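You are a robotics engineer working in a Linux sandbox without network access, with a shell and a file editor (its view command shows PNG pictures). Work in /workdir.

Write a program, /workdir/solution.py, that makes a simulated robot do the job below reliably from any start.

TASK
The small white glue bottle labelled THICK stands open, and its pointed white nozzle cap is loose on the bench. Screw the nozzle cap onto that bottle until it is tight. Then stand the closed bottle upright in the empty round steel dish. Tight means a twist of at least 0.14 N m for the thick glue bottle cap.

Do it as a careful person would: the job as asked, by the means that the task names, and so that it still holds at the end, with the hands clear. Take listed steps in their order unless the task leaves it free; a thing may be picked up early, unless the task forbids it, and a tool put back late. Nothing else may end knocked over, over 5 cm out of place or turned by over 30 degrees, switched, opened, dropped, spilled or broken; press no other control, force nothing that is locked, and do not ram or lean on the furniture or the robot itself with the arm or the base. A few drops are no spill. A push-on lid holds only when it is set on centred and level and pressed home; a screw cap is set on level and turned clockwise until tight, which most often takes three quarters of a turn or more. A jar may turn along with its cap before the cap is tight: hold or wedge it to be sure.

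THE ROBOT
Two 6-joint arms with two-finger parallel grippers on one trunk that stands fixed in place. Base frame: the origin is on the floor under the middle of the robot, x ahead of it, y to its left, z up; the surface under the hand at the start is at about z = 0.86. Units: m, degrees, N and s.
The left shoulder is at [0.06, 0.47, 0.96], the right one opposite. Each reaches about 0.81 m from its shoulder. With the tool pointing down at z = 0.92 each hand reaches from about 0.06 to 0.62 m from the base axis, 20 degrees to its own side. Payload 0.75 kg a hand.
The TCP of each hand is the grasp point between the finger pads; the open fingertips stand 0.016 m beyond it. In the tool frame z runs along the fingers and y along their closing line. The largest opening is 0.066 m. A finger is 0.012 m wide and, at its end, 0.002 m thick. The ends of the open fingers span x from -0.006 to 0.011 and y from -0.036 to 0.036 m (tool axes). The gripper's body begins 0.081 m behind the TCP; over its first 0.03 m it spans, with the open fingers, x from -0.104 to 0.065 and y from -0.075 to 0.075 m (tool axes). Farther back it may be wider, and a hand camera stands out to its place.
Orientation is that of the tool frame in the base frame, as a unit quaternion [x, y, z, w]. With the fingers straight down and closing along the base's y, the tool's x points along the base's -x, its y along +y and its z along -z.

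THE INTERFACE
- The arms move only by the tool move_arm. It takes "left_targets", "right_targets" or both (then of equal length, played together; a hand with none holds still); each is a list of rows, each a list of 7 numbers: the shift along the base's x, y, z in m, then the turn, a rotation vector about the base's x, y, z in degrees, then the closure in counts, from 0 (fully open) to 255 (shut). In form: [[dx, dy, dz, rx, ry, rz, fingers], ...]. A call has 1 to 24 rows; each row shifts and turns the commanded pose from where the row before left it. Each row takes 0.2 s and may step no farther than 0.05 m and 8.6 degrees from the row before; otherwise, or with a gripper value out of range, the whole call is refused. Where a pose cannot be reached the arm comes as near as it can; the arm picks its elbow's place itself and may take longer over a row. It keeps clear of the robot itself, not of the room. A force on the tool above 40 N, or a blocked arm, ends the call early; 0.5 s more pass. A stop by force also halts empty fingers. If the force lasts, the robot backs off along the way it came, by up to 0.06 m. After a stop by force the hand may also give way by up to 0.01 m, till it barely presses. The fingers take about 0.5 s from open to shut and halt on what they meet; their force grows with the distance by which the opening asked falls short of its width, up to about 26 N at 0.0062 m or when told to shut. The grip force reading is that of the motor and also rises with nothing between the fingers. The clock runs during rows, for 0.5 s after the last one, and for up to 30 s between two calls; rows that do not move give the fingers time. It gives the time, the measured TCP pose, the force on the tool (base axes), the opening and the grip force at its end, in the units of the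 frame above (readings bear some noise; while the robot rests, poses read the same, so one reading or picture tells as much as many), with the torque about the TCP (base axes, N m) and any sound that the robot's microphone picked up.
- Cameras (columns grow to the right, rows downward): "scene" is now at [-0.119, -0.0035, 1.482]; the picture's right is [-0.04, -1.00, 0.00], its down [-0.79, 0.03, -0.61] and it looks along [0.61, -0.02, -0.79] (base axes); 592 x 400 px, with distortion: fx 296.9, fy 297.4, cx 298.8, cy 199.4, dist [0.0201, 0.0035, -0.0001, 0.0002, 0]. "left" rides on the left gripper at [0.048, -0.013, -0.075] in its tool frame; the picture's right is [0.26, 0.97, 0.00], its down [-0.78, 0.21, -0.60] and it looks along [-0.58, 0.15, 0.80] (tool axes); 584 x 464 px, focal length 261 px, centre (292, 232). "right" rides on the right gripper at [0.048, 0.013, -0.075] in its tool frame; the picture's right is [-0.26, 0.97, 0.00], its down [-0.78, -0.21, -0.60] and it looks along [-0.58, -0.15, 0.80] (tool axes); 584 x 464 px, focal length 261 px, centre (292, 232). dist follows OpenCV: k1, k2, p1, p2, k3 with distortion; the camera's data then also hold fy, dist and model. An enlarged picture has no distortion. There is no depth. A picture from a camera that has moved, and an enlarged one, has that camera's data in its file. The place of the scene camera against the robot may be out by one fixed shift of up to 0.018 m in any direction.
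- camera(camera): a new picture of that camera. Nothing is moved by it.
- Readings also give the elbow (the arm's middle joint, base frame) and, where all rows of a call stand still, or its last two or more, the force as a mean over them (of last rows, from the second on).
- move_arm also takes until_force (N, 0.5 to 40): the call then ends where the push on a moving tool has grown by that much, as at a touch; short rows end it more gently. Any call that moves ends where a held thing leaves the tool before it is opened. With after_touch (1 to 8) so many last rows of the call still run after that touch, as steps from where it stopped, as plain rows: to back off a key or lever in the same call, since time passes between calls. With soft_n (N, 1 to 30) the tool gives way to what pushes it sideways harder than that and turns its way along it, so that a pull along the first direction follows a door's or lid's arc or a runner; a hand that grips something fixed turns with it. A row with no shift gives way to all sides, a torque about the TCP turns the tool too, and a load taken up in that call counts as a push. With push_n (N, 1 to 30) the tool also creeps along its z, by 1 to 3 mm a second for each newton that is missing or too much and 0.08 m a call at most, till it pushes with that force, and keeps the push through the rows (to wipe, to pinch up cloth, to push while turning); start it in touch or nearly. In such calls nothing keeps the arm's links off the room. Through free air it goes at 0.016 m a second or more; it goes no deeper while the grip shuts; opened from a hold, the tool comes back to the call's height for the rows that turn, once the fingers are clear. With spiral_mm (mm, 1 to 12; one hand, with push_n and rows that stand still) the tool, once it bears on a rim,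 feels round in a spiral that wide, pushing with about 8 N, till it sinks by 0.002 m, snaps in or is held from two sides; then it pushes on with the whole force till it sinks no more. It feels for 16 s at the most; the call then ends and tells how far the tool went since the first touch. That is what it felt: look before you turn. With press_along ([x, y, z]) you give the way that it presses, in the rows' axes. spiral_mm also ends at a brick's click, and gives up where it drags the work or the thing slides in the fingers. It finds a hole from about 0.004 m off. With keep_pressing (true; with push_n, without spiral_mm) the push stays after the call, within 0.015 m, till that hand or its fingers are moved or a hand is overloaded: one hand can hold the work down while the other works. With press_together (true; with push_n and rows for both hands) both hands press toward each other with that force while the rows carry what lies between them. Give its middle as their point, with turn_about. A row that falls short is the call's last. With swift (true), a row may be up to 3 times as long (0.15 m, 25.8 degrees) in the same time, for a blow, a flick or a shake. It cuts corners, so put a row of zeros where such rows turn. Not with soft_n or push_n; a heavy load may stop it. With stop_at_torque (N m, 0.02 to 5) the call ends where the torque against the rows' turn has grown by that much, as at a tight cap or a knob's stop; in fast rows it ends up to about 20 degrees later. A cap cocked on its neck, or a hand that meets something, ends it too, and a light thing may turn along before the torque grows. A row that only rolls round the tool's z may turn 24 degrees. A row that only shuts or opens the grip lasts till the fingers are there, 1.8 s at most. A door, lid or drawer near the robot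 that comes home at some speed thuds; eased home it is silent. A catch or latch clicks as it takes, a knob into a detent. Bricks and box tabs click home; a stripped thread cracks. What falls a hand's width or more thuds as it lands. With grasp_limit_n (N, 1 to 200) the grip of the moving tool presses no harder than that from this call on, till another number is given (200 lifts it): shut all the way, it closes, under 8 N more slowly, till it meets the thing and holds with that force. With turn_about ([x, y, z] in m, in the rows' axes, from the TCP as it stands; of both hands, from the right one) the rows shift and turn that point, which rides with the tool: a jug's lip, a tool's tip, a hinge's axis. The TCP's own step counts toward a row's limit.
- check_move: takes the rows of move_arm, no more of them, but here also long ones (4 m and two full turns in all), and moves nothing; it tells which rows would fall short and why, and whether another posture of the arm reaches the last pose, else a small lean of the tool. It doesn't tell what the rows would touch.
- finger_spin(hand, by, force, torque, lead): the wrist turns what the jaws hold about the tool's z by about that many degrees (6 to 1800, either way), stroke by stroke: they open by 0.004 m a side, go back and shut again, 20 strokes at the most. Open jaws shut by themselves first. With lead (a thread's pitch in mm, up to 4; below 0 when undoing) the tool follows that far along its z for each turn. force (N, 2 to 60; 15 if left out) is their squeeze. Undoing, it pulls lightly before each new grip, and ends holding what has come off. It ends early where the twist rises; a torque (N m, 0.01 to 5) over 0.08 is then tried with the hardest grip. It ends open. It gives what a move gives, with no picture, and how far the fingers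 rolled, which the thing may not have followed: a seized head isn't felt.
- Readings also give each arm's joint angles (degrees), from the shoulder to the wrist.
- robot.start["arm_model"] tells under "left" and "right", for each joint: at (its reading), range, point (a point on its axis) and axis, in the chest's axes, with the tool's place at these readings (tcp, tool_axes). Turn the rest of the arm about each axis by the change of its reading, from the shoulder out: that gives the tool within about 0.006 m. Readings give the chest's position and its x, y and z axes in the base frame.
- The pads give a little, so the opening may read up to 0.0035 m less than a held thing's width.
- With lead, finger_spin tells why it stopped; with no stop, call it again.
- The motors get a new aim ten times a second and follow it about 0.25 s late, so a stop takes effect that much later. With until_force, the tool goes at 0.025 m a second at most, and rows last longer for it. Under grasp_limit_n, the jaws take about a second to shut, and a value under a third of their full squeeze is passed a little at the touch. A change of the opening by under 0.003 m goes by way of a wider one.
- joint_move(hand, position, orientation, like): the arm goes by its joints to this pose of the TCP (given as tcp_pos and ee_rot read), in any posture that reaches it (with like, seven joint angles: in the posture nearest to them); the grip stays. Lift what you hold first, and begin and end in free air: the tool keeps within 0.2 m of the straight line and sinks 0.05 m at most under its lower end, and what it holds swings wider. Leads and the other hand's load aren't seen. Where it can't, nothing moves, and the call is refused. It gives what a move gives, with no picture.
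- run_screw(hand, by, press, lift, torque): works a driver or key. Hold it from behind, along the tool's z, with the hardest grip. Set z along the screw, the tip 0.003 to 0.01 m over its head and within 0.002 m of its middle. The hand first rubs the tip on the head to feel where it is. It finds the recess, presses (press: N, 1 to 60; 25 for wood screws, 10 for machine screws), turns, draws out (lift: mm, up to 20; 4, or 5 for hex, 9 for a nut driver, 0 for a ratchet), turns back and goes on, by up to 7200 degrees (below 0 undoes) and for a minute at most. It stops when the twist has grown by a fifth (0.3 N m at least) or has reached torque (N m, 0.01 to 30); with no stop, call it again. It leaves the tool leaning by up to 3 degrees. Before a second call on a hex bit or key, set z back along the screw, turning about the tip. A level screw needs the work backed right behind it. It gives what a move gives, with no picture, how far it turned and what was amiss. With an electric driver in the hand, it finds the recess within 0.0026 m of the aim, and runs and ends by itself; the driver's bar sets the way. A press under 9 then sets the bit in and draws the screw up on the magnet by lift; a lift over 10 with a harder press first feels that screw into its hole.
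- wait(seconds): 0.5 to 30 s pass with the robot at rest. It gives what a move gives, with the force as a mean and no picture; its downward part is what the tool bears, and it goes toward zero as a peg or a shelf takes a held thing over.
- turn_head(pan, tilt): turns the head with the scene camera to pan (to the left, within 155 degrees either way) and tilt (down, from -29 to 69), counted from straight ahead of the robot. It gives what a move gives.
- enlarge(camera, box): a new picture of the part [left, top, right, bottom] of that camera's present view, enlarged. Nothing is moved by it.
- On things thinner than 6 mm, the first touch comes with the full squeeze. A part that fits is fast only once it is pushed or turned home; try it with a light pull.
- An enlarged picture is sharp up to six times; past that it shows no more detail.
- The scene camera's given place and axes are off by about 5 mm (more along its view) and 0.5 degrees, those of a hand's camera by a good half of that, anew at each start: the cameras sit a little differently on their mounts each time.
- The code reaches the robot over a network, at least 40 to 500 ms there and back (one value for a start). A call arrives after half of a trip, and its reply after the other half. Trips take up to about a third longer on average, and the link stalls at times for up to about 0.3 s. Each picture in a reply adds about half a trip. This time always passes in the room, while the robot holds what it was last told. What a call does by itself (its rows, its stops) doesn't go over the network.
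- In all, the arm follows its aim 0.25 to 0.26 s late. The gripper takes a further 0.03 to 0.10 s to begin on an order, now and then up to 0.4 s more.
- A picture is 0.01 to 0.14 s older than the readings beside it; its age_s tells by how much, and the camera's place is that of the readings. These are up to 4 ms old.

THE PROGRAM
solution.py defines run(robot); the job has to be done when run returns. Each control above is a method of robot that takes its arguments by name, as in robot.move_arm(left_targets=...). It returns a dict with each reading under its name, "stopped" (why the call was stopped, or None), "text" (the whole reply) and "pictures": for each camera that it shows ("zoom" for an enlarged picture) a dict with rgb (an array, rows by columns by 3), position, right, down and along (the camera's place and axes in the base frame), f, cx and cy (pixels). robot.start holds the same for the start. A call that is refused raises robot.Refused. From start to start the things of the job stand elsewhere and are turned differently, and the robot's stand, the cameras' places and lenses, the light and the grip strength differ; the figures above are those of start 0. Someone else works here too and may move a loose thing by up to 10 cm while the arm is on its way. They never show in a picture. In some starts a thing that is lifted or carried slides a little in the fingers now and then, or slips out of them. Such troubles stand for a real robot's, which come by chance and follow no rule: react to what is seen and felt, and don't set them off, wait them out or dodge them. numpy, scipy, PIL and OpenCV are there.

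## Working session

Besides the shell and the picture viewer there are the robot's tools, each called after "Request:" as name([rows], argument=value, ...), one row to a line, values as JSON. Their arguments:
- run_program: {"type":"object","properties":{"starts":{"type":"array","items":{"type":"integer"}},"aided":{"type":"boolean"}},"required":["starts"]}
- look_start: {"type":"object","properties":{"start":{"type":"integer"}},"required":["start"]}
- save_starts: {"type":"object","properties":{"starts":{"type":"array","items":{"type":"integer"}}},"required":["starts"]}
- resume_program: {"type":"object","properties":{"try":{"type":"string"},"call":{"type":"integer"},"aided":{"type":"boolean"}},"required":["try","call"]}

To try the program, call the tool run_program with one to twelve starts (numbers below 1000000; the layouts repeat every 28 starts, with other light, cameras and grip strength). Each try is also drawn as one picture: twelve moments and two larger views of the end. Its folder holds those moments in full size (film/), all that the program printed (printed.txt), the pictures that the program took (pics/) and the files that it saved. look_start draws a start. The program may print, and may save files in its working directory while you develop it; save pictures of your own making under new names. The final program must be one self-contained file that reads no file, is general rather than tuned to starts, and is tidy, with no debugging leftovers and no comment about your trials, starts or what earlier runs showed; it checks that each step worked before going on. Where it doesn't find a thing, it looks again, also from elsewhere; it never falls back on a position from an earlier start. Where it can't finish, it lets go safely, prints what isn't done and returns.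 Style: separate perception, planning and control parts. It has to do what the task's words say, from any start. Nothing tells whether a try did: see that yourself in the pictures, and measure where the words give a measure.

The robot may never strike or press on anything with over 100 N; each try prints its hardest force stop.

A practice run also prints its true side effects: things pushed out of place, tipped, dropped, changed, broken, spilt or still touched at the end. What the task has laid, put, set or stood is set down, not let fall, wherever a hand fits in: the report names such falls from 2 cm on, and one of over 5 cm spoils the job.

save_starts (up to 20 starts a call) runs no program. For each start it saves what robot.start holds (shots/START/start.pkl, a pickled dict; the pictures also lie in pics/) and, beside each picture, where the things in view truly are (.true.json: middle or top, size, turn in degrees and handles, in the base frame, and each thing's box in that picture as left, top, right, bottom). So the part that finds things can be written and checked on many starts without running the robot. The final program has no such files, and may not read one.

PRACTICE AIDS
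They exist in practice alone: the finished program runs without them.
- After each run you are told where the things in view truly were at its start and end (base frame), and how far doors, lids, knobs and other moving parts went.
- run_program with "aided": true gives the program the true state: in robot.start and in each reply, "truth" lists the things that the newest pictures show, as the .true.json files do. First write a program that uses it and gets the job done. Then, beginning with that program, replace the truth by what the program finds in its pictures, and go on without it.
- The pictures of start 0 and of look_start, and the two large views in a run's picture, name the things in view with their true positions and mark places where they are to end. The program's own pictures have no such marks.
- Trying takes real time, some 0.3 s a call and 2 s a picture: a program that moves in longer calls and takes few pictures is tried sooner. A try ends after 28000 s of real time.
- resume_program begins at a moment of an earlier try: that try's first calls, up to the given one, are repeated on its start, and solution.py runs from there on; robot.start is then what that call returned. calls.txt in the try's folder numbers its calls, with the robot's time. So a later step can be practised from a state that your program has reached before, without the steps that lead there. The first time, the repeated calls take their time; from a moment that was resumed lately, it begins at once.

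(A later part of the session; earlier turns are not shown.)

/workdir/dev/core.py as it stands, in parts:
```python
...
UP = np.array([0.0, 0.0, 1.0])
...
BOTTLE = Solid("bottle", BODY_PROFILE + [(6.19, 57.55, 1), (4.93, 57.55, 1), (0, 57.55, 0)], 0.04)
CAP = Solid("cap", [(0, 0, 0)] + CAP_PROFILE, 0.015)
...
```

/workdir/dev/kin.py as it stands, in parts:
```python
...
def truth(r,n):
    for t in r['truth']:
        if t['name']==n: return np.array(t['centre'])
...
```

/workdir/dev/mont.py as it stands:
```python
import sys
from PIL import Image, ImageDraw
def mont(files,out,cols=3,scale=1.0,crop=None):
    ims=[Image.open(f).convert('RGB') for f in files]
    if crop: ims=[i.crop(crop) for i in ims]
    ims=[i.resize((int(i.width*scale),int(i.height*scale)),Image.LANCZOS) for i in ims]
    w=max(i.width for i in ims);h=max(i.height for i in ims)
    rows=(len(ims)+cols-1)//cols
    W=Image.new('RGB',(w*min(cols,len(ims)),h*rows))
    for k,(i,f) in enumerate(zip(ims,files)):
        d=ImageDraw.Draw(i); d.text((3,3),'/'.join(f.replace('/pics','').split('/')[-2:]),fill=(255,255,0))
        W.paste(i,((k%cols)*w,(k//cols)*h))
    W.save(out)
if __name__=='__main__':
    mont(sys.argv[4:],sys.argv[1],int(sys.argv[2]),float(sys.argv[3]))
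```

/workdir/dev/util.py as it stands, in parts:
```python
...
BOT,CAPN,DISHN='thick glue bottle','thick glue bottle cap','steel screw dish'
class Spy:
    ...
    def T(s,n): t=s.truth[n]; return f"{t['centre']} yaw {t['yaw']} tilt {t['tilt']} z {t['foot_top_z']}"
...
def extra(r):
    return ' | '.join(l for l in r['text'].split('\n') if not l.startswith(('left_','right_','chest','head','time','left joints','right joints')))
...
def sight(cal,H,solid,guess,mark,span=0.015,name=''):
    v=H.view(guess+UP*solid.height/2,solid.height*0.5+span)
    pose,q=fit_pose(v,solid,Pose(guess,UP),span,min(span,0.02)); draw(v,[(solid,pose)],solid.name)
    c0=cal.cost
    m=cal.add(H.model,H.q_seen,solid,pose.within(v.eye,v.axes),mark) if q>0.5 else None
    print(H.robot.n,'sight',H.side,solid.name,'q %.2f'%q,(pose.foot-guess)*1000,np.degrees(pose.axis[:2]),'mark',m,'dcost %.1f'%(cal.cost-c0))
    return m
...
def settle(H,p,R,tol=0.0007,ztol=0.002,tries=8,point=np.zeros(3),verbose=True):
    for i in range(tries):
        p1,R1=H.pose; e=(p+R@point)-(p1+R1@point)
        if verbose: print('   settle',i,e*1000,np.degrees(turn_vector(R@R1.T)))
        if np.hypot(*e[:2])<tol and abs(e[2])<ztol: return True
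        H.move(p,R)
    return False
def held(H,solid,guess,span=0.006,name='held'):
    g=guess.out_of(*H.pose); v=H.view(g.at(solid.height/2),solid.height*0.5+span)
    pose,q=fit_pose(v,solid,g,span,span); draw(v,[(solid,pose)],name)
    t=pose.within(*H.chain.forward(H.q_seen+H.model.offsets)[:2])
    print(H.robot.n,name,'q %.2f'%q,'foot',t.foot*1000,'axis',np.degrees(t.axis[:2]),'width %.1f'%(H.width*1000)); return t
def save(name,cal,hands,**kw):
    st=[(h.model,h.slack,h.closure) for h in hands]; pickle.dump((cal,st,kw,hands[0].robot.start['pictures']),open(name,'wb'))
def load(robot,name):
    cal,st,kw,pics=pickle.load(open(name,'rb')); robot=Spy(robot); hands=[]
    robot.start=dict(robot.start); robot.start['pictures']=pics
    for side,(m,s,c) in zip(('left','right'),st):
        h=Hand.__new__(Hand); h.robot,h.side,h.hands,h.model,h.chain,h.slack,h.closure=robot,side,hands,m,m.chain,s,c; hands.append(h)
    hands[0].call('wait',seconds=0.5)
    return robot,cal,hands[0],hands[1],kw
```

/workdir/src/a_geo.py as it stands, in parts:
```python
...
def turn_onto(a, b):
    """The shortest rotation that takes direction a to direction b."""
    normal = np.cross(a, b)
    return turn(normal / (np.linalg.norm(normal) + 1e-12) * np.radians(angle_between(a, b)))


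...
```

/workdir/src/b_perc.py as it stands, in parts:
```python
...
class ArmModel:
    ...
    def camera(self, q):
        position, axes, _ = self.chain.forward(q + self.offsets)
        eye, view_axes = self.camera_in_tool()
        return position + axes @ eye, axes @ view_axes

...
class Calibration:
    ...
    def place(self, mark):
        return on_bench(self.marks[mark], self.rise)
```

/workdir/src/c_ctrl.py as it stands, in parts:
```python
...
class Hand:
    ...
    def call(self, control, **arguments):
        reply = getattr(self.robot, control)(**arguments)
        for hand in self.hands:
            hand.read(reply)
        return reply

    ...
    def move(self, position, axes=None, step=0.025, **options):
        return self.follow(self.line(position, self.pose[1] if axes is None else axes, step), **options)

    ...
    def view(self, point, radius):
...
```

```bash
cd /workdir && cat src/a_geo.py
```

```text
"""Screw the nozzle cap onto the glue bottle, then stand the closed bottle in the steel dish."""
from dataclasses import dataclass

import cv2
import numpy as np
from scipy.spatial import ConvexHull
from scipy.spatial.transform import Rotation

UP = np.array([0.0, 0.0, 1.0])
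BENCH_Z = 0.86
FULL_OPENING = 0.066


class Failure(Exception):
    """A step did not work."""


# ======================================================================================
# Geometry
# ======================================================================================

def unit(v):
    return v / np.linalg.norm(v)


def skew(v):
    return np.array([[0, -v[2], v[1]], [v[2], 0, -v[0]], [-v[1], v[0], 0]])


def turn(vector):
    """Rotation matrix of a rotation vector in radians."""
    angle = np.linalg.norm(vector)
    if angle < 1e-12:
        return np.eye(3)
    k = skew(np.asarray(vector) / angle)
    return np.eye(3) + np.sin(angle) * k + (1 - np.cos(angle)) * k @ k


def turn_vector(matrix):
    return Rotation.from_matrix(matrix).as_rotvec()


def yaw(degrees):
    return turn(np.radians(degrees) * UP)


def angle_between(a, b):
    return np.degrees(np.arctan2(np.linalg.norm(np.cross(a, b)), a @ b))


def turn_onto(a, b):
    """The shortest rotation that takes direction a to direction b."""
    normal = np.cross(a, b)
    return turn(normal / (np.linalg.norm(normal) + 1e-12) * np.radians(angle_between(a, b)))


def frame_about(axis, toward):
    """Axes with z along `axis` and x as near to `toward` as can be."""
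    x = toward - axis * (toward @ axis)
    x = unit(x if np.linalg.norm(x) > 1e-9 else np.cross(axis, [0.3, 0.5, 0.8]))
    return np.column_stack([x, np.cross(axis, x), axis])


def tool_axes(heading, pitch):
    """Fingers along `heading`, `pitch` degrees below level, closing level, camera underneath."""
    h, p = np.radians([heading, pitch])
    z = np.array([np.cos(h) * np.cos(p), np.sin(h) * np.cos(p), -np.sin(p)])
    y = np.array([-np.sin(h), np.cos(h), 0.0])
    return np.column_stack([np.cross(y, z), y, z])


def on_bench(point, height=0.0):
    return np.array([point[0], point[1], BENCH_Z + height])


def level_distance(a, b):
    return float(np.hypot(a[0] - b[0], a[1] - b[1]))


class Chain:
    """Kinematics of one arm, from the robot's own arm model."""

    def __init__(self, model, chest):
        self.index = [i for i, axis in enumerate(model["axis"]) if np.linalg.norm(axis) > 0.5]
        self.zero = np.radians(model["at"])[self.index]
        self.axes = np.array([unit(np.array(model["axis"][i])) for i in self.index])
        self.points = np.array(model["point"])[self.index] + chest
        self.limits = np.radians(model["range"])[self.index]
        self.tcp = np.array(model["tcp"]) + chest
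        self.tool = Rotation.from_matrix(np.array(model["tool_axes"]).T).as_matrix()
        self.shoulder = self.points[1]

    def forward(self, q):
        """TCP position, tool axes and the Jacobian at the TCP."""
        rot, shift, axes, points = np.eye(3), np.zeros(3), [], []
        for axis, point, angle in zip(self.axes, self.points, q - self.zero):
            axes.append(rot @ axis)
            points.append(rot @ point + shift)
            rot = rot @ turn(axis * angle)
            shift = points[-1] - rot @ point
        tcp = rot @ self.tcp + shift
        return tcp, rot @ self.tool, np.vstack([np.cross(axes, tcp - points).T, np.transpose(axes)])

    def inverse(self, position, axes, seed):
        """Joint angles near `seed` for a pose, and the error that is left (m)."""
        q, weight = np.array(seed), np.repeat([1.0, 0.2], 3)
        for _ in range(40):
            p, r, jacobian = self.forward(q)
            error = weight * np.r_[position - p, turn_vector(axes @ r.T)]
            if np.linalg.norm(error) < 1e-5:
                break
            jacobian = weight[:, None] * jacobian
            step = jacobian.T @ np.linalg.solve(jacobian @ jacobian.T + 2e-5 * np.eye(6), error)
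            q = np.clip(q + step / max(1.0, np.abs(step).max() / 0.4), *self.limits.T)
        return q, float(np.linalg.norm(error))


class Solid:
    """A solid of revolution. The profile lists (radius, height, drawn) in mm from the foot up;
    a drawn ring shows as a line even inside the outline."""

    def __init__(self, name, profile, anchor):
        profile = np.array(profile, float)
        self.name, self.anchor = name, anchor
        self.r, self.z, self.drawn = profile[:, 0] / 1000, profile[:, 1] / 1000, profile[:, 2] > 0
        self.height, self.radius = self.z.max(), self.r.max()

    def _hides(self, points, eye):
        top = int(np.argmax(self.z)) + 1
        rays = eye - points
        rays /= np.linalg.norm(rays, axis=1)[:, None]
        steps = np.r_[np.linspace(0.0005, 0.01, 12), np.linspace(0.012, 0.07, 24)]
        on_ray = points[:, None] + steps[None, :, None] * rays[:, None]
        wall = np.interp(on_ray[..., 2], self.z[:top] + 1e-9 * np.arange(top), self.r[:top], 0, 0)
        return (np.hypot(on_ray[..., 0], on_ray[..., 1]) < wall - 0.00012).any(axis=1)

    def edges(self, foot, axis, eye, step=0.0008):
        """Points and tangents of the lines that an eye sees."""
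        frame = frame_about(axis, eye - foot)
        e = (eye - foot) @ frame
        dr, dz = np.diff(self.r), np.diff(self.z)
        points, tangents = [], []
        for i, (r, z) in enumerate(zip(self.r[:-1], self.z[:-1])):
            cos = (r + dr[i] / dz[i] * (e[2] - z)) / max(e[0], 1e-6) if dz[i] > 1e-5 else 1.0
            if abs(cos) < 1:
                seen = np.hypot(dr[i], dz[i]) * e[0] / np.hypot(e[0], e[2] - z)
                count = max(1, round(seen / step))
                t = (np.arange(count)[:, None] + 0.5) / count
                for sin in np.sqrt(1 - cos * cos) * np.array([1, -1]):
                    along = np.array([dr[i] * cos, dr[i] * sin, dz[i]])
                    points.append([r * cos, r * sin, z] + t * along)
                    tangents.append(np.tile(unit(along), (count, 1)))
            if i > 0:
                count = max(8, int(2 * np.pi * r / step))
                a = (np.arange(count) + 0.5) * 2 * np.pi / count
                below, above = (dz[k] * (e[0] * np.cos(a) - r) > dr[k] * (e[2] - z) for k in (i - 1, i))
                convex = dr[i - 1] * dz[i] - dz[i - 1] * dr[i] > 1e-12
                a = a[((below != above) & convex) | (below & above & self.drawn[i])]
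                points.append(np.c_[r * np.cos(a), r * np.sin(a), np.full(len(a), z)])
                tangents.append(np.c_[-np.sin(a), np.cos(a), 0 * a])
        points, tangents = np.vstack(points), np.vstack(tangents)
        shown = ~self._hides(points, e)
        return foot + points[shown] @ frame.T, tangents[shown] @ frame.T


BODY_PROFILE = [(0, 0, 0), (13.5, 0, 0), (15.48, 2.3, 0), (15.48, 15.3, 1), (15.48, 41.6, 0),
                (14.1, 45.65, 0), (6.19, 48.2, 1)]
CAP_PROFILE = [(8.92, 0, 0), (8.85, 14.9, 1), (4.04, 14.9, 1), (2.87, 26, 0), (2.28, 41.62, 0),
               (1.59, 43, 0), (0, 43, 0)]
BOTTLE = Solid("bottle", BODY_PROFILE + [(6.19, 57.55, 1), (4.93, 57.55, 1), (0, 57.55, 0)], 0.04)
CAP = Solid("cap", [(0, 0, 0)] + CAP_PROFILE, 0.015)


@dataclass
class Pose:
    """Where a solid is: the middle of its foot, and its axis."""
    foot: np.ndarray
    axis: np.ndarray

    def at(self, height):
        return self.foot + height * self.axis

    def out_of(self, origin, axes):
        return Pose(origin + axes @ self.foot, axes @ self.axis)

    def within(self, origin, axes):
        return Pose((self.foot - origin) @ axes, self.axis @ axes)

    @property
    def tilt(self):
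        return angle_between(self.axis, UP)


# One finger in the tool's axes (mm), with y counted from half the opening.
FINGER_LINES = np.array([[(7.5, -0.13, 15.4), (-1.48, -0.18, 15.29)],
                         [(-1.48, -0.18, 15.29), (-9.89, 2.14, -8.03)],
                         [(7.73, 0.69, 17.99), (12.97, 11.95, -8.03)]]) / 1000
FINGER_HULL = np.array([(-1.5, 0, 15.4), (9.7, 0, 15.4), (-1.5, 1.5, 15.4), (9.0, 1.8, 15.4),
                        (-23, 5, -45), (21, 4, -45), (-23, 28, -45), (21, 28, -45)]) / 1000


def on_both_fingers(points, opening):
    return [(points + [0, opening / 2, 0]) * [1, side, 1] for side in (1, -1)]
```

```bash
cd /workdir && cat src/b_perc.py
```

```text
# ======================================================================================
# Perception: fitting shapes to pictures
# ======================================================================================

class View:
    """An undistorted picture with the pose of its camera."""

    def __init__(self, picture, eye=None, axes=None):
        self.image = picture["rgb"].astype(np.float32)
        self.size = np.array(self.image.shape[1::-1])
        self.f = float(picture["f"])
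        self.centre = np.array([picture["cx"], picture["cy"]]) - 0.5
        self.eye, self.axes = (eye, axes) if eye is not None else camera_pose(picture)
        self.screens = []
        self._slopes = {}

    def project(self, points):
        local = (points - self.eye) @ self.axes
        return self.centre + self.f * local[..., :2] / np.maximum(local[..., 2:], 1e-3)

    def sample(self, pixels, image=None):
        pixels = pixels.astype(np.float32)
        return cv2.remap(self.image if image is None else image, pixels[..., 0], pixels[..., 1],
                         cv2.INTER_LINEAR, borderMode=cv2.BORDER_REPLICATE)

    def shows(self, points):
        """Which points lie in the picture and not behind a screen (a convex hull)."""
        pixels = self.project(points)
        shown = ((pixels > 2) & (pixels < self.size - 3)).all(axis=1)
        for planes in self.screens:
            at_eye = planes[:, :3] @ self.eye + planes[:, 3] - 0.0005
            rate = (points - self.eye) @ planes[:, :3].T
            crossing = -at_eye / np.where(np.abs(rate) < 1e-12, 1e-12, rate)
            enter = np.where(rate < 0, crossing, 0).max(axis=1)
            leave = np.where(rate >= 0, crossing, 1).min(axis=1)
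            shown &= enter > np.minimum(leave, 1)
        return shown

    def normals(self, points, tangents):
        pixels = self.project(points)
        along = self.project(points + 1e-4 * tangents) - pixels
        along /= np.linalg.norm(along, axis=1)[:, None] + 1e-12
        return pixels, np.c_[along[:, 1], -along[:, 0]]

    def motion_rows(self, points, normals, pivot):
        """How far each point moves along its normal (px) per shift and per turn about a pivot."""
        local = (points - self.eye) @ self.axes
        depth = local[:, 2:]
        rate = self.f * np.c_[normals / depth, -(normals * local[:, :2]).sum(axis=1)[:, None] / depth ** 2]
        rate = rate @ self.axes.T
        return np.c_[rate, np.cross(points - pivot, rate)]

    def nearest_edges(self, pixels, normals, reach):
        """Distance along each normal to the likeliest edge, and a weight for its strength."""
        offsets = np.arange(-reach - 1, reach + 1.01, 0.5)
        line = pixels[:, None] + offsets[None, :, None] * normals[:, None]
        aside = np.c_[-normals[:, 1], normals[:, 0]][:, None]
        colour = sum(self.sample(line + s * aside) for s in (-1.5, 0, 1.5)) / 3
        ahead, behind, offsets = colour[:, 4:], colour[:, :-4], offsets[2:-2]
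        change = (ahead - behind) / (cv2.blur((ahead + behind) / 2, (9, 1)) + 12)
        strength = np.hypot(change.mean(axis=2), 1.5 * (change[..., 2] - change[..., 0]))
        left, mid, right = strength[:, :-2], strength[:, 1:-1], strength[:, 2:]
        offsets = offsets[1:-1]
        merit = np.sqrt(mid) * np.exp(-0.5 * (offsets / (0.8 * reach)) ** 2) * ((mid >= left) & (mid > right))
        best = np.arange(len(pixels)), merit.argmax(axis=1)
        found = merit[best] > 0
        fine = 0.25 * (left[best] - right[best]) / np.minimum(left[best] - 2 * mid[best] + right[best], -1e-6)
        return offsets[best[1]] + fine * found, np.clip((mid[best] - 0.03) / 0.12, 0, 1) * found

    def line_match(self, pixels, normals, blur):
        """For each row of pixels, how well edges across the normals run through them (-1 to 1)."""
        if blur not in self._slopes:
            soft = cv2.GaussianBlur(self.image, (0, 0), blur)
            level = cv2.GaussianBlur(self.image, (0, 0), blur + 2) + 12
            slopes = [cv2.Sobel(soft, cv2.CV_32F, *d) * (blur * 2.5 / 8) / level for d in ((1, 0), (0, 1))]
            self._slopes[blur] = np.dstack([c for s in slopes
                                            for c in (s.mean(axis=2), 1.5 * (s[..., 2] - s[..., 0]))])
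        g = self.sample(pixels, self._slopes[blur])
        nx, ny = normals.astype(np.float32).T
        across = (g[..., 0] * nx + g[..., 2] * ny) ** 2 + (g[..., 1] * nx + g[..., 3] * ny) ** 2
        total = (g ** 2).sum(axis=-1)
        return ((2 * across - total) / (total + 0.12 ** 2)).mean(axis=-1)


def camera_pose(picture):
    axes = np.column_stack([picture["right"], picture["down"], picture["along"]])
    return np.array(picture["position"], float), Rotation.from_matrix(axes).as_matrix()


def best_shift(view, points, tangents, shifts, blur):
    """The shift with which a set of lines matches the picture best, and that match."""
    pixels, normals = view.normals(points, tangents)
    middle = points.mean(axis=0)
    moved = view.project(middle + shifts) - view.project(middle)
    match = np.concatenate([view.line_match(pixels + moved[i:i + 5000, None], normals, blur)
                            for i in range(0, len(moved), 5000)])
    return float(match.max()), shifts[match.argmax()]


def coarse_shift(view, lines_at, middle, span, depth, blur=2.5):
    """Search across and along the line of sight; lines_at(shift) gives the lines to match."""
    distance = np.linalg.norm(middle - view.eye)
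    frame = frame_about(unit(middle - view.eye), view.axes[:, 0])
    steps = np.arange(-span, span, 1.5 * blur * distance / view.f)
    across = np.stack(np.meshgrid(steps, steps), axis=-1).reshape(-1, 2) @ frame[:, :2].T
    layers = int(depth / distance / 0.04)
    results = [(-1.0, np.zeros(3))]
    for deeper in np.outer(np.arange(-layers, layers + 1) * 0.04 * distance, frame[:, 2]):
        points, tangents = lines_at(deeper)
        if len(points) >= 10:
            match, shift = best_shift(view, points, tangents, across, blur)
            results.append((match, deeper + shift))
    return max(results, key=lambda result: result[0])[1]


def robust_step(rows, offsets, weights, reach, prior, wanted):
    """The motion that brings lines onto their edges, with stray edges weighed down."""
    step = np.zeros(rows.shape[1])
    for i in range(6):
        scale = max(0.5, 0.5 * reach * 0.75 ** i)
        w = weights / (1 + ((offsets - rows @ step) / scale) ** 2) ** 2 / (4 * scale ** 2)
        step = np.linalg.solve(rows.T @ (w[:, None] * rows) + np.diag(prior),
                               rows.T @ (w * offsets) + prior * wanted)
    return step, float(np.mean(np.sqrt(weights) * (np.abs(offsets - rows @ step) < 1.2)))


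def visible_edges(view, solid, pose, step=0.0008):
    points, tangents = solid.edges(pose.foot, pose.axis, view.eye, step)
    shown = view.shows(points)
    return points[shown], tangents[shown]


def refine_pose(view, solid, pose, reaches=(12, 10, 8, 6, 4, 3, 3, 2, 2), tilt_sd=0.1):
    """Fit a solid's pose to the picture; also gives the share of its lines that lie on edges."""
    first_axis, quality = pose.axis, 0.0
    for reach in reaches:
        points, tangents = visible_edges(view, solid, pose)
        if len(points) < 25:
            return pose, 0.0
        pixels, normals = view.normals(points, tangents)
        offsets, weights = view.nearest_edges(pixels, normals, reach)
        middle = pose.at(solid.anchor)
        step, quality = robust_step(view.motion_rows(points, normals, middle), offsets, weights, reach,
                                    np.repeat([1e3, tilt_sd ** -2], 3),
                                    np.r_[0, 0, 0, np.cross(pose.axis, first_axis)])
        axis = unit(turn(step[3:]) @ pose.axis)
        pose = Pose(middle + step[:3] - solid.anchor * axis, axis)
    return pose, quality


def fit_pose(view, solid, guess, span, depth):
    """Find a solid within `span` across and `depth` along the line of sight from a guess."""
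    shift = coarse_shift(view, lambda s: visible_edges(view, solid, Pose(guess.foot + s, guess.axis), 0.002),
                         guess.at(solid.anchor), span, depth)
    return refine_pose(view, solid, Pose(guess.foot + shift, guess.axis))


def fit_fingertips(view, opening):
    """In a view given in the tool's axes: how far the fingers seem shifted, and the fit's quality."""
    lines = np.vstack(on_both_fingers(FINGER_LINES, opening))
    t = np.linspace(0.06, 0.94, 14)[:, None]
    points = np.vstack([a + t * (b - a) for a, b in lines])
    tangents = np.repeat([unit(b - a) for a, b in lines], len(t), axis=0)
    shift = coarse_shift(view, lambda s: (points + s, tangents), points.mean(axis=0), 0.011, 0.012)
    quality = 0.0
    for reach in (8, 6, 4, 3, 2):
        pixels, normals = view.normals(points + shift, tangents)
        offsets, weights = view.nearest_edges(pixels, normals, reach)
        rows = view.motion_rows(points + shift, normals, view.eye)[:, :3]
        step, quality = robust_step(rows, offsets, weights * view.shows(points + shift), reach,
                                    np.full(3, 1e3), np.zeros(3))
        shift = shift + step
    return shift, quality


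# ======================================================================================
# Perception: calibration of the arms against things that stand on the bench
# ======================================================================================

class ArmModel:
    """Turns read joint angles into true poses: the joints' offsets and the camera's seat."""

    PRIOR_SD = np.r_[np.radians([1.5, 0.7, 0.7, 4, 1.5, 4]), [0.003] * 3, np.radians([0.3] * 3)]

    def __init__(self, side, start):
        self.chain = Chain(start["arm_model"][side], np.array(start["chest position"]))
        mirror = 1 if side == "left" else -1
        self.seat = np.array([0.0482, -0.0128 * mirror, -0.0747])
        self.seat_axes = frame_about(unit(np.array([-0.577, 0.1527 * mirror, 0.8023])),
                                     np.array([0.256 * mirror, 0.9667, 0.0]))
        self.errors = np.zeros(12)
        self.finger_shift = None

    @property
    def offsets(self):
        return self.errors[:6]

    def camera_in_tool(self):
        return self.seat + self.errors[6:9], turn(self.errors[9:]) @ self.seat_axes

    def camera(self, q):
        position, axes, _ = self.chain.forward(q + self.offsets)
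        eye, view_axes = self.camera_in_tool()
        return position + axes @ eye, axes @ view_axes

    def joints_of(self, picture, seed):
        """The joint readings at the moment of a hand camera's picture."""
        eye, view_axes = camera_pose(picture)
        axes = view_axes @ self.seat_axes.T
        return self.chain.inverse(eye - axes @ self.seat, axes, seed)[0]


@dataclass
class Sighting:
    """An upright solid as one hand's camera saw it; sightings with one mark are of one place."""
    model: ArmModel
    q: np.ndarray
    solid: Solid
    pose: Pose
    mark: int


class Calibration:
    """Least squares over all sightings for both arms' errors, the bench's height and the marks."""

    def __init__(self, models):
        self.models, self.sightings, self.marks = list(models), [], []
        self.rise, self.cost = 0.0, 0.0

    def _sighting_rows(self, sighting, columns):
        model, solid = sighting.model, sighting.solid
        tcp, axes, jacobian = model.chain.forward(sighting.q + model.offsets)
        eye, view_axes = model.camera(sighting.q)
        pose = sighting.pose.out_of(eye, view_axes)
        point = pose.at(solid.anchor)
        rows = np.zeros((5, columns))
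        arm, mark = 12 * self.models.index(model), 25 + 2 * sighting.mark
        rows[:3, arm:arm + 12] = np.c_[jacobian[:3] - skew(point - tcp) @ jacobian[3:], axes,
                                       -skew(point - eye) @ axes]
        rows[3:, arm:arm + 12] = (-skew(pose.axis) @ np.c_[jacobian[3:], np.zeros((3, 3)), axes])[:2]
        rows[2, 24] = rows[0, mark] = rows[1, mark + 1] = -1
        error = np.r_[point - on_bench(self.marks[sighting.mark], solid.anchor + self.rise), pose.axis[:2]]
        distance = np.linalg.norm(point - eye)
        sd = np.array([0.0003, 0.0003, 0.0004 + 0.0005 * distance ** 2 / solid.height])
        weight = np.zeros((5, 5))
        weight[:3, :3] = frame_about(unit(point - eye), UP).T / sd[:, None]
        weight[3:, 3:] = np.eye(2) / (0.002 + 0.0012 * distance / solid.height)
        return weight @ rows, weight @ error

    def _prior_rows(self, columns):
        rows, errors = [np.eye(1, columns, 24) / 0.002], [[self.rise / 0.002]]
        for i, model in enumerate(self.models):
            rows.append(np.eye(12, columns, 12 * i) / model.PRIOR_SD[:, None])
            errors.append(model.errors / model.PRIOR_SD)
            if model.finger_shift is not None:
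                lever = np.array([0.004, 0, 0.008]) - model.seat
                block = np.zeros((3, columns))
                block[:, 12 * i + 6:12 * i + 12] = np.c_[np.eye(3), -skew(lever)]
                rows.append(block / 0.0003)
                errors.append((block[:, 12 * i:12 * i + 12] @ model.errors + model.finger_shift) / 0.0003)
        return rows, errors

    def solve(self):
        columns = 25 + 2 * len(self.marks)
        for _ in range(6):
            rows, errors = self._prior_rows(columns)
            self.cost = float(sum(np.sum(np.square(e)) for e in errors))
            for sighting in self.sightings:
                block, error = self._sighting_rows(sighting, columns)
                self.cost += float(error @ error)
                damping = (1 + (error / 4) ** 2) ** -0.25
                rows.append(block * damping[:, None])
                errors.append(error * damping)
            step = -np.linalg.lstsq(np.vstack(rows), np.concatenate(errors), rcond=None)[0]
            for i, model in enumerate(self.models):
                model.errors += step[12 * i:12 * i + 12]
            self.rise += step[24]
            self.marks = [mark + shift for mark, shift in zip(self.marks, step[25:].reshape(-1, 2))]

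    def add(self, model, q, solid, pose, mark):
        """Take in a sighting (pose in the camera's axes) and give its mark: `mark` if the thing
        can still be at that place, a new one if it has moved, None if it isn't upright on the bench."""
        cost = self.cost
        for candidate in ([] if mark is None else [mark]) + [len(self.marks)]:
            saved = [m.errors.copy() for m in self.models], list(self.marks), self.rise
            if candidate == len(self.marks):
                self.marks.append(pose.out_of(*model.camera(q)).at(solid.anchor)[:2])
            self.sightings.append(Sighting(model, q, solid, pose, candidate))
            self.solve()
            if self.cost - cost < 45:
                return candidate
            self.sightings.pop()
            errors, self.marks, self.rise = saved
            for m, e in zip(self.models, errors):
                m.errors = e
        self.cost = cost
        return None

    def place(self, mark):
        return on_bench(self.marks[mark], self.rise)
```

```bash
cd /workdir && cat src/c_ctrl.py dev/util.py solution.py
```

```text
# ======================================================================================
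# Control
# ======================================================================================

class Hand:
    """One arm, moved in true (calibrated) poses, with the joints' stiction allowed for."""

    # How far each joint's command runs ahead of the joint before it moves.
    DEAD_BAND = np.radians([0.14, 1.0, 0.25, 0.22, 0.25, 0.22])

    def __init__(self, robot, side, hands):
        self.robot, self.side, self.hands = robot, side, hands
        self.model = ArmModel(side, robot.start)
        self.chain = self.model.chain
        self.slack = np.zeros(6)
        self.closure = 0
        hands.append(self)
        self.read(robot.start)

    def read(self, reply):
        value = {key[len(self.side) + 1:]: v for key, v in reply.items() if key.startswith(self.side + "_")}
        self.q = self.chain.inverse(np.array(value["tcp_pos"]), Rotation.from_quat(value["ee_rot"]).as_matrix(),
                                    np.radians(value["joint angles"])[self.chain.index])[0]
        self.width = value["width"]
        self.force = np.array(value.get("mean force", value["force"]))
        self.moment = np.array(value["moment"])

    def call(self, control, **arguments):
        reply = getattr(self.robot, control)(**arguments)
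        for hand in self.hands:
            hand.read(reply)
        return reply

    @property
    def pose(self):
        return self.chain.forward(self.q + self.model.offsets)[:2]

    def bearing(self, point):
        """Heading from the shoulder to a point, in degrees."""
        dx, dy = point[:2] - self.chain.shoulder[:2]
        return np.degrees(np.arctan2(dy, dx))

    def _row(self, before, after):
        return [*map(float, after[0] - before[0]),
                *map(float, np.degrees(turn_vector(after[1] @ before[1].T))), self.closure]

    def follow(self, joint_path, rest=1, **options):
        """Play a path of read joint angles, one row for each. Gives why it stopped early, or None."""
        q, rows, slacks = self.q, [], []
        slack = self.slack
        before = self.chain.forward(q + self.DEAD_BAND * slack)
        for target in joint_path:
            slack = np.where(np.abs(target - q) > 0.0005, np.sign(target - q), slack)
            after = self.chain.forward(target + self.DEAD_BAND * slack)
            rows.append(self._row(before, after))
            slacks.append(slack)
            q, before = target, after
        rows += [self._row(before, before)] * rest
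        slacks += [slack] * rest
        for i in range(0, len(rows), 24):
            reply = self.call("move_arm", **{self.side + "_targets": rows[i:i + 24]}, **options)
            self.slack = slacks[i:i + 24][-1]
            if reply["stopped"]:
                return reply["stopped"]
        return None

    def line(self, position, axes, step=0.025, angle=5.0):
        """Read joint angles along the straight way to a true pose."""
        start, start_axes = self.pose
        rotation = turn_vector(axes @ start_axes.T)
        count = int(np.ceil(max(np.linalg.norm(position - start) / step,
                                np.degrees(np.linalg.norm(rotation)) / angle, 1)))
        q, path = self.q + self.model.offsets, []
        for t in np.arange(1, count + 1) / count:
            q, error = self.chain.inverse(start + t * (position - start), turn(t * rotation) @ start_axes, q)
            if error > 0.004:
                raise Failure(f"a pose is out of the {self.side} hand's reach")
            path.append(q - self.model.offsets)
        return path

    def move(self, position, axes=None, step=0.025, **options):
        return self.follow(self.line(position, self.pose[1] if axes is None else axes, step), **options)

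    def set_opening(self, opening, rest=3, **options):
        self.closure = int(round(255 * (1 - opening / FULL_OPENING)))
        return self.follow([], rest=rest, **options)

    def picture(self, point, radius):
        """An enlarged picture round a point, and the joint readings when it was taken."""
        lens = self.robot.start["pictures"][self.side]
        box = zoom_box(lens, *self.model.camera(self.q), point, radius)
        picture = self.robot.enlarge(camera=self.side, box=box)["pictures"]["zoom"]
        self.q_seen = self.model.joints_of(picture, self.q)
        return picture

    def view(self, point, radius):
        view = View(self.picture(point, radius), *self.model.camera(self.q_seen))
        for hand in self.hands:
            position, axes = hand.pose
            view.screens += [ConvexHull(position + finger @ axes.T).equations
                             for finger in on_both_fingers(FINGER_HULL, hand.width)]
        return view


def zoom_box(lens, eye, axes, point, radius):
    """The part of a camera's picture that shows a ball round a point."""
    height, width = lens["rgb"].shape[:2]
    local = (point - eye) @ axes
    depth = max(local[2], 0.02)
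    share = np.clip(2 * lens["f"] * radius * np.linalg.norm(local) / depth ** 2 / height, 1 / 6, 1)
    half = share * np.array([width, height]) / 2
    middle = np.clip([lens["cx"], lens["cy"]] + lens["f"] * local[:2] / depth, half, [width, height] - half)
    return [int(round(v)) for v in (*(middle - half), *(middle + half))]
import sys,pickle
sys.path.insert(0,'/workdir/dev')
from core import *
import core
np.set_printoptions(precision=2,suppress=True,linewidth=200)
BOT,CAPN,DISHN='thick glue bottle','thick glue bottle cap','steel screw dish'
class Spy:
    def __init__(s,robot): s._r=robot; s.start=robot.start; s.Refused=robot.Refused; s.truth={}; s.last=robot.start; s.n=0; s._t(robot.start)
    def _t(s,r):
        for t in r.get('truth') or []: s.truth[t['name']]=t
    def __getattr__(s,k):
        if k.startswith('_'): raise AttributeError(k)
        def f(**kw):
            r=getattr(s._r,k)(**kw); s._t(r); s.last=r; s.n+=1; return r
        return f
    def T(s,n): t=s.truth[n]; return f"{t['centre']} yaw {t['yaw']} tilt {t['tilt']} z {t['foot_top_z']}"
    def foot(s,n): return on_bench(s.truth[n]['centre'])
def extra(r):
    return ' | '.join(l for l in r['text'].split('\n') if not l.startswith(('left_','right_','chest','head','time','left joints','right joints')))
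NV=[0]
def draw(view,items,name=None):
    im=cv2.resize((255*(view.image[...,::-1]/255.)**0.7).astype(np.uint8),None,fx=1.5,fy=1.5,interpolation=cv2.INTER_CUBIC)
    for solid,pose in items:
        P,T=visible_edges(view,solid,pose)
        if len(P)<3: continue
        uv,n=view.normals(P,T); off,w=view.nearest_edges(uv,n,3)
        for p,r,ww in zip(uv,off,w): cv2.circle(im,tuple(((p+.5)*1.5-.5).round().astype(int)),1,(0,255,0) if abs(r)<1.2 and ww>.2 else (0,0,255),-1)
    NV[0]+=1; cv2.imwrite(f'v{NV[0]:02d}_{name}.jpg',im)
def sight(cal,H,solid,guess,mark,span=0.015,name=''):
    v=H.view(guess+UP*solid.height/2,solid.height*0.5+span)
    pose,q=fit_pose(v,solid,Pose(guess,UP),span,min(span,0.02)); draw(v,[(solid,pose)],solid.name)
    c0=cal.cost
    m=cal.add(H.model,H.q_seen,solid,pose.within(v.eye,v.axes),mark) if q>0.5 else None
    print(H.robot.n,'sight',H.side,solid.name,'q %.2f'%q,(pose.foot-guess)*1000,np.degrees(pose.axis[:2]),'mark',m,'dcost %.1f'%(cal.cost-c0))
    return m
def fingers(cal,H):
    H.set_opening(0.045,rest=4); p,R=H.pose
    pic=H.picture(p+R@[0.004,0,0.008],0.033); sh,q=fit_fingertips(View(pic,H.model.seat,H.model.seat_axes),FULL_OPENING*(1-H.closure/255))
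    print('fingers',H.side,sh*1000,q); H.model.finger_shift=sh; cal.solve()
def settle(H,p,R,tol=0.0007,ztol=0.002,tries=8,point=np.zeros(3),verbose=True):
    for i in range(tries):
        p1,R1=H.pose; e=(p+R@point)-(p1+R1@point)
        if verbose: print('   settle',i,e*1000,np.degrees(turn_vector(R@R1.T)))
        if np.hypot(*e[:2])<tol and abs(e[2])<ztol: return True
        H.move(p,R)
    return False
def held(H,solid,guess,span=0.006,name='held'):
    g=guess.out_of(*H.pose); v=H.view(g.at(solid.height/2),solid.height*0.5+span)
    pose,q=fit_pose(v,solid,g,span,span); draw(v,[(solid,pose)],name)
    t=pose.within(*H.chain.forward(H.q_seen+H.model.offsets)[:2])
    print(H.robot.n,name,'q %.2f'%q,'foot',t.foot*1000,'axis',np.degrees(t.axis[:2]),'width %.1f'%(H.width*1000)); return t
def save(name,cal,hands,**kw):
    st=[(h.model,h.slack,h.closure) for h in hands]; pickle.dump((cal,st,kw,hands[0].robot.start['pictures']),open(name,'wb'))
def load(robot,name):
    cal,st,kw,pics=pickle.load(open(name,'rb')); robot=Spy(robot); hands=[]
    robot.start=dict(robot.start); robot.start['pictures']=pics
    for side,(m,s,c) in zip(('left','right'),st):
        h=Hand.__new__(Hand); h.robot,h.side,h.hands,h.model,h.chain,h.slack,h.closure=robot,side,hands,m,m.chain,s,c; hands.append(h)
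    hands[0].call('wait',seconds=0.5)
    return robot,cal,hands[0],hands[1],kw
import sys; sys.path.insert(0,'/workdir/dev')
from util import *
def run(robot):
    robot=Spy(robot); hands=[]; L=Hand(robot,'left',hands); R=Hand(robot,'right',hands)
    cal=Calibration([L.model,R.model])
    L.move(np.array([0.27,0.36,1.08]),tool_axes(-30,90))
    c=robot.foot(CAPN); hd=R.bearing(c); cm=None
    R.move(on_bench(c,0.12),tool_axes(hd,90)); fingers(cal,R); R.set_opening(0.066)
    for dh,pitch,back,h in((0,90,0,0.12),(0,55,0.04,0.07),(-70,90,0,0.09),(0,90,0,0.07)):
        A=tool_axes(hd+dh,pitch); R.move(on_bench(c,h)-back*yaw(hd+dh)[:,0],A)
        cm=sight(cal,R,CAP,c,cm,0.025 if cm is None else 0.015); c=cal.place(cm)
    b=robot.foot(BOT); bm=None; hb=R.bearing(b)
    R.move(on_bench(c,0.12))
    for dh,h in((0,0.12),(60,0.1)):
        R.move(on_bench(b,h),tool_axes(hb+dh,90)); b=robot.foot(BOT) if bm is None else b
        bm=sight(cal,R,BOTTLE,b,bm); b=cal.place(bm)
    print('errors',np.degrees(R.model.errors[:6]),R.model.errors[6:9]*1000,np.degrees(R.model.errors[9:]),cal.rise*1000,c,b)
    A=tool_axes(hd+60,90)
    R.move(on_bench(c,0.11),A); R.set_opening(0.04); R.move(on_bench(c,0.06),A); cm=sight(cal,R,CAP,c,cm,0.008); c=cal.place(cm)
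    g=c+UP*0.018-A[:,0]*0.001
    R.move(g+UP*0.015,A); settle(R,g+UP*0.015,A); R.move(g,A); settle(R,g,A)
    t=held(R,CAP,Pose(c,UP).within(*R.pose),name='before')
    R.set_opening(0,rest=5); print(extra(robot.last),robot.last['right_grasp_force'])
    t=held(R,CAP,t,name='shut'); print(robot.T(CAPN))
    R.move(g+UP*0.085); t=held(R,CAP,t,name='lifted'); print(robot.T(CAPN))
    A=tool_axes(hb+60,90)
    R.move(b+UP*0.11,A); bm=sight(cal,R,BOTTLE,b,bm,0.008); b=cal.place(bm)
    t=held(R,CAP,t,name='over')
    R.call('wait',seconds=0.5)
    save('state.pkl',cal,hands,t=t,b=b,bm=bm,A=A); print('calls',robot.n)
```

```bash
cd /workdir && cat > solution.py <<'EOF'
import sys; sys.path.insert(0,'/workdir/dev')
from util import *
def show(robot,R,tag):
    p,A=R.pose
    print(tag,robot.n,'t',robot.last.get('time'),'tcp',p*1000,'q6 %.0f'%np.degrees(R.q[5]),'F',R.force,'M',R.moment,'w %.1f'%(R.width*1000),'|',extra(robot.last))
    robot.camera(camera='right')
    print('     cap',robot.T(CAPN),' bot',robot.T(BOT))
def run(robot):
    robot,cal,L,R,kw=load(robot,'/workdir/runs/010_start16/state.pkl')
    t,b,bm,A=kw['t'],kw['b'],kw['bm'],kw['A']
    print(robot.truth[CAPN]); print(robot.truth[BOT])
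    A2=turn_onto(A@t.axis,UP)@A
    def at(h): return b+UP*h-A2@t.foot
    R.move(at(0.075),A2); settle(R,at(0.075),A2,point=t.foot,verbose=False)
    bm=sight(cal,R,BOTTLE,b,bm,0.006); b=cal.place(bm); t=held(R,CAP,t)
    R.move(at(0.063),A2); settle(R,at(0.063),A2,point=t.foot); show(robot,R,'hover')
    R.view(b+UP*0.06,0.03)
    R.move(at(0.054),A2); show(robot,R,'down1')
    R.view(b+UP*0.06,0.03)
    R.call('move_arm',right_targets=[[0,0,0,0,0,0,255]]*8,push_n=3); show(robot,R,'push')
    R.view(b+UP*0.06,0.03)
    for i in range(4):
        R.call('move_arm',right_targets=[[0,0,0,0,0,-10,255]]*4,push_n=3); show(robot,R,'turn')
    R.view(b+UP*0.06,0.03)
    save('state.pkl',cal,[L,R],t=t,b=b,bm=bm,A=A)
EOF
cat runs/010_start16/calls.txt | tail -5
```

```text
33 44.4 s enlarge
34 46.0 s move_arm
35 46.1 s enlarge
36 46.5 s enlarge
37 47.8 s wait
```

Request:
resume_program(try="010_start16", call=37, aided=true)

```text
start 16: the program ran to its end; ended at 70 s after 31 calls; force stops 0; side effects: thick glue/cap is still touched; picture: runs/011_start16/film.png
truly, at the start (base frame, m): thick glue bottle middle [0.401, -0.075, 0.889], turned -176.0 degrees; screw dish top [0.315, 0.068, 0.862], turned -175.0 degrees; steel screw dish middle [0.315, 0.068, 0.869], turned -175.0 degrees; thick glue bottle cap middle [0.35, -0.13, 0.881], turned -90.0 degrees; green battery middle [0.51, -0.135, 0.887], turned -90.0 degrees; black spare pickup middle [0.54, -0.21, 0.873], turned -90.0 degrees; bass thumbwheel middle [0.661, 0.112, 0.971], turned to 0.0 degrees (shut 0.0, open 360.0); soldering iron middle [0.641, -0.335, 0.904], turned 0.0 degrees; pickup selector switch middle [0.6, 0.316, 0.967], turned to -0.0 degrees (shut -22.0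, open 22.0); soldering iron stand middle [0.63, -0.335, 0.889], turned -90.0 degrees
truly, at the end (base frame, m): thick glue bottle middle [0.405, -0.08, 0.889], turned 158.0 degrees; screw dish top [0.315, 0.068, 0.862], turned -175.0 degrees; thick glue bottle cap middle [0.403, -0.075, 0.94], turned 110.0 degrees; steel screw dish middle [0.315, 0.068, 0.869], turned -175.0 degrees; black spare pickup middle [0.54, -0.21, 0.873], turned -90.0 degrees; tailpiece middle [0.7, -0.01, 0.966], turned to -0.0 degrees (shut 0.0, open 110.0); bass thumbwheel middle [0.661, 0.112, 0.971], turned to 0.0 degrees (shut 0.0, open 360.0); red test probe middle [0.671, -0.236, 0.868], turned 180.0 degrees; black test probe middle [0.665, -0.258, 0.868], turned 180.0 degrees; soldering iron middle [0.641, -0.335, 0.904], turned 0.0 degrees; soldering iron stand middle [0.63, -0.335, 0.889], turned -90.0 degrees; pickup selector switch middle [0.6, 0.316, 0.967], turned to -0.0 degrees (shut -22.0, open 22.0); guitar bridge middle [0.545, 0.485, 0.869], turned -10.0 degrees; treble thumbwheel middle [0.739, 0.115, 0.971], turned to 0.0 degrees (shut 0.0, open 360.0); green buffing compound bar middle [0.603, 0.432, 0.871], turned -84.0 degrees; red test lead middle [0.811, -0.123, 0.867]
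truly, parts that move: bass thumbwheel turns from 0 (shut) to 360 (open) degrees: 0 at the start, 0 to 0 on the way, 0 at the end; pickup selector switch turns from -22 (shut) to 22 (open) degrees: -0 at the start, -0 to -0 on the way, -0 at the end; tailpiece turns from 0 (shut) to 110 (open) degrees: -0 at the start, -0 to -0 on the way, -0 at the end; treble thumbwheel turns from 0 (shut) to 360 (open) degrees: 0 at the start, 0 to 0 on the way, 0 at the end; top tool chest drawer slides from 0 (shut) to 375 (open) mm: 0 at the start, 0 to 0 on the way, 0 at the end
{'name': 'thick glue bottle cap', 'centre': [0.4, -0.073, 0.972], 'size': [0.018, 0.018, 0.043], 'yaw': -91.0, 'tilt': 1, 'foot_top_z': [0.951, 0.994]}
{'name': 'thick glue bottle', 'centre': [0.401, -0.075, 0.889], 'size': [0.031, 0.031, 0.058], 'yaw': -176.0, 'tilt': 0, 'foot_top_z': [0.86, 0.918]}
11 sight right bottle q 0.77 [-0.23 -0.09  0.49] [ 0.11 -0.13] mark 1 dcost 1.3
12 held q 0.80 foot [-1.34 -0.16 19.63] axis [-2.05 -0.93] width 16.4
   settle 0 [-0.27 -1.14 -3.64] [-0.36  0.29  0.28]
   settle 1 [0.01 0.25 0.42] [-0.31 -0.18 -0.11]
hover 14 t 60.0 tcp [385.58 -66.3  939.33] q6 -58 F [-3.6 -4.7  2.4] M [ 0.02 -0.18 -0.04] w 16.4 | 
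     cap [0.402, -0.078, 0.946] yaw -91.0 tilt 1 z [0.924, 0.968]  bot [0.401, -0.075, 0.889] yaw -176.0 tilt 0 z [0.86, 0.918]
down1 17 t 61.1 tcp [387.25 -66.87 932.13] q6 -58 F [5.  4.9 7.8] M [-0.29  0.37  0.01] w 16.4 | 
     cap [0.403, -0.079, 0.939] yaw -91.0 tilt 1 z [0.918, 0.961]  bot [0.401, -0.075, 0.889] yaw -176.0 tilt 0 z [0.86, 0.918]
push 20 t 63.6 tcp [387.36 -66.46 931.94] q6 -58 F [4.26 4.69 9.41] M [-0.22  0.45 -0.06] w 16.4 | 
     cap [0.403, -0.078, 0.939] yaw -91.0 tilt 1 z [0.918, 0.961]  bot [0.401, -0.075, 0.889] yaw -176.0 tilt 0 z [0.86, 0.918]
turn 23 t 65.1 tcp [385.75 -66.33 932.15] q6 -17 F [-13.9 -18.1   3.7] M [ 0.41 -0.03  0.07] w 16.4 | 
     cap [0.402, -0.078, 0.939] yaw -131.0 tilt 2 z [0.918, 0.961]  bot [0.402, -0.075, 0.889] yaw -178.0 tilt 1 z [0.86, 0.918]
turn 25 t 66.7 tcp [385.14 -63.27 931.99] q6 22 F [-13.9 -13.5  10.4] M [ 0.3  -0.13  0.08] w 16.4 | 
     cap [0.402, -0.075, 0.939] yaw -170.0 tilt 4 z [0.917, 0.962]  bot [0.403, -0.074, 0.889] yaw 175.0 tilt 1 z [0.859, 0.918]
turn 27 t 68.3 tcp [384.45 -62.03 932.19] q6 61 F [-13.5 -11.5   8.8] M [ 0.25 -0.21  0.08] w 16.4 | 
     cap [0.401, -0.074, 0.94] yaw 150.0 tilt 7 z [0.917, 0.962]  bot [0.404, -0.076, 0.889] yaw 169.0 tilt 1 z [0.859, 0.918]
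turn 29 t 69.7 tcp [386.   -62.8  932.38] q6 99 F [-5.9 -4.4 10.3] M [-0.1   0.04  0.06] w 16.4 | 
     cap [0.403, -0.075, 0.94] yaw 110.0 tilt 9 z [0.917, 0.963]  bot [0.404, -0.08, 0.889] yaw 158.0 tilt 1 z [0.859, 0.918]
```

```bash
cd /workdir/runs/011_start16 && ls . pics && python3 ../../dev/mont.py /tmp/m.png 3 0.7 v01*.jpg v02*.jpg $(ls pics/*zoom*.png | tail -4)
```

```text
.:
calls.txt
film
film.png
pics
printed.txt
solution.py
state.pkl
v01_bottle.jpg
v02_held.jpg

pics:
057_zoom.json
057_zoom.png
058_zoom.json
058_zoom.png
062_right.json
062_right.png
063_zoom.json
063_zoom.png
065_right.json
065_right.png
066_zoom.json
066_zoom.png
068_right.json
068_right.png
069_zoom.json
069_zoom.png
072_right.json
072_right.png
074_right.json
074_right.png
076_right.json
076_right.png
078_right.json
078_right.png
079_zoom.json
079_zoom.png
```

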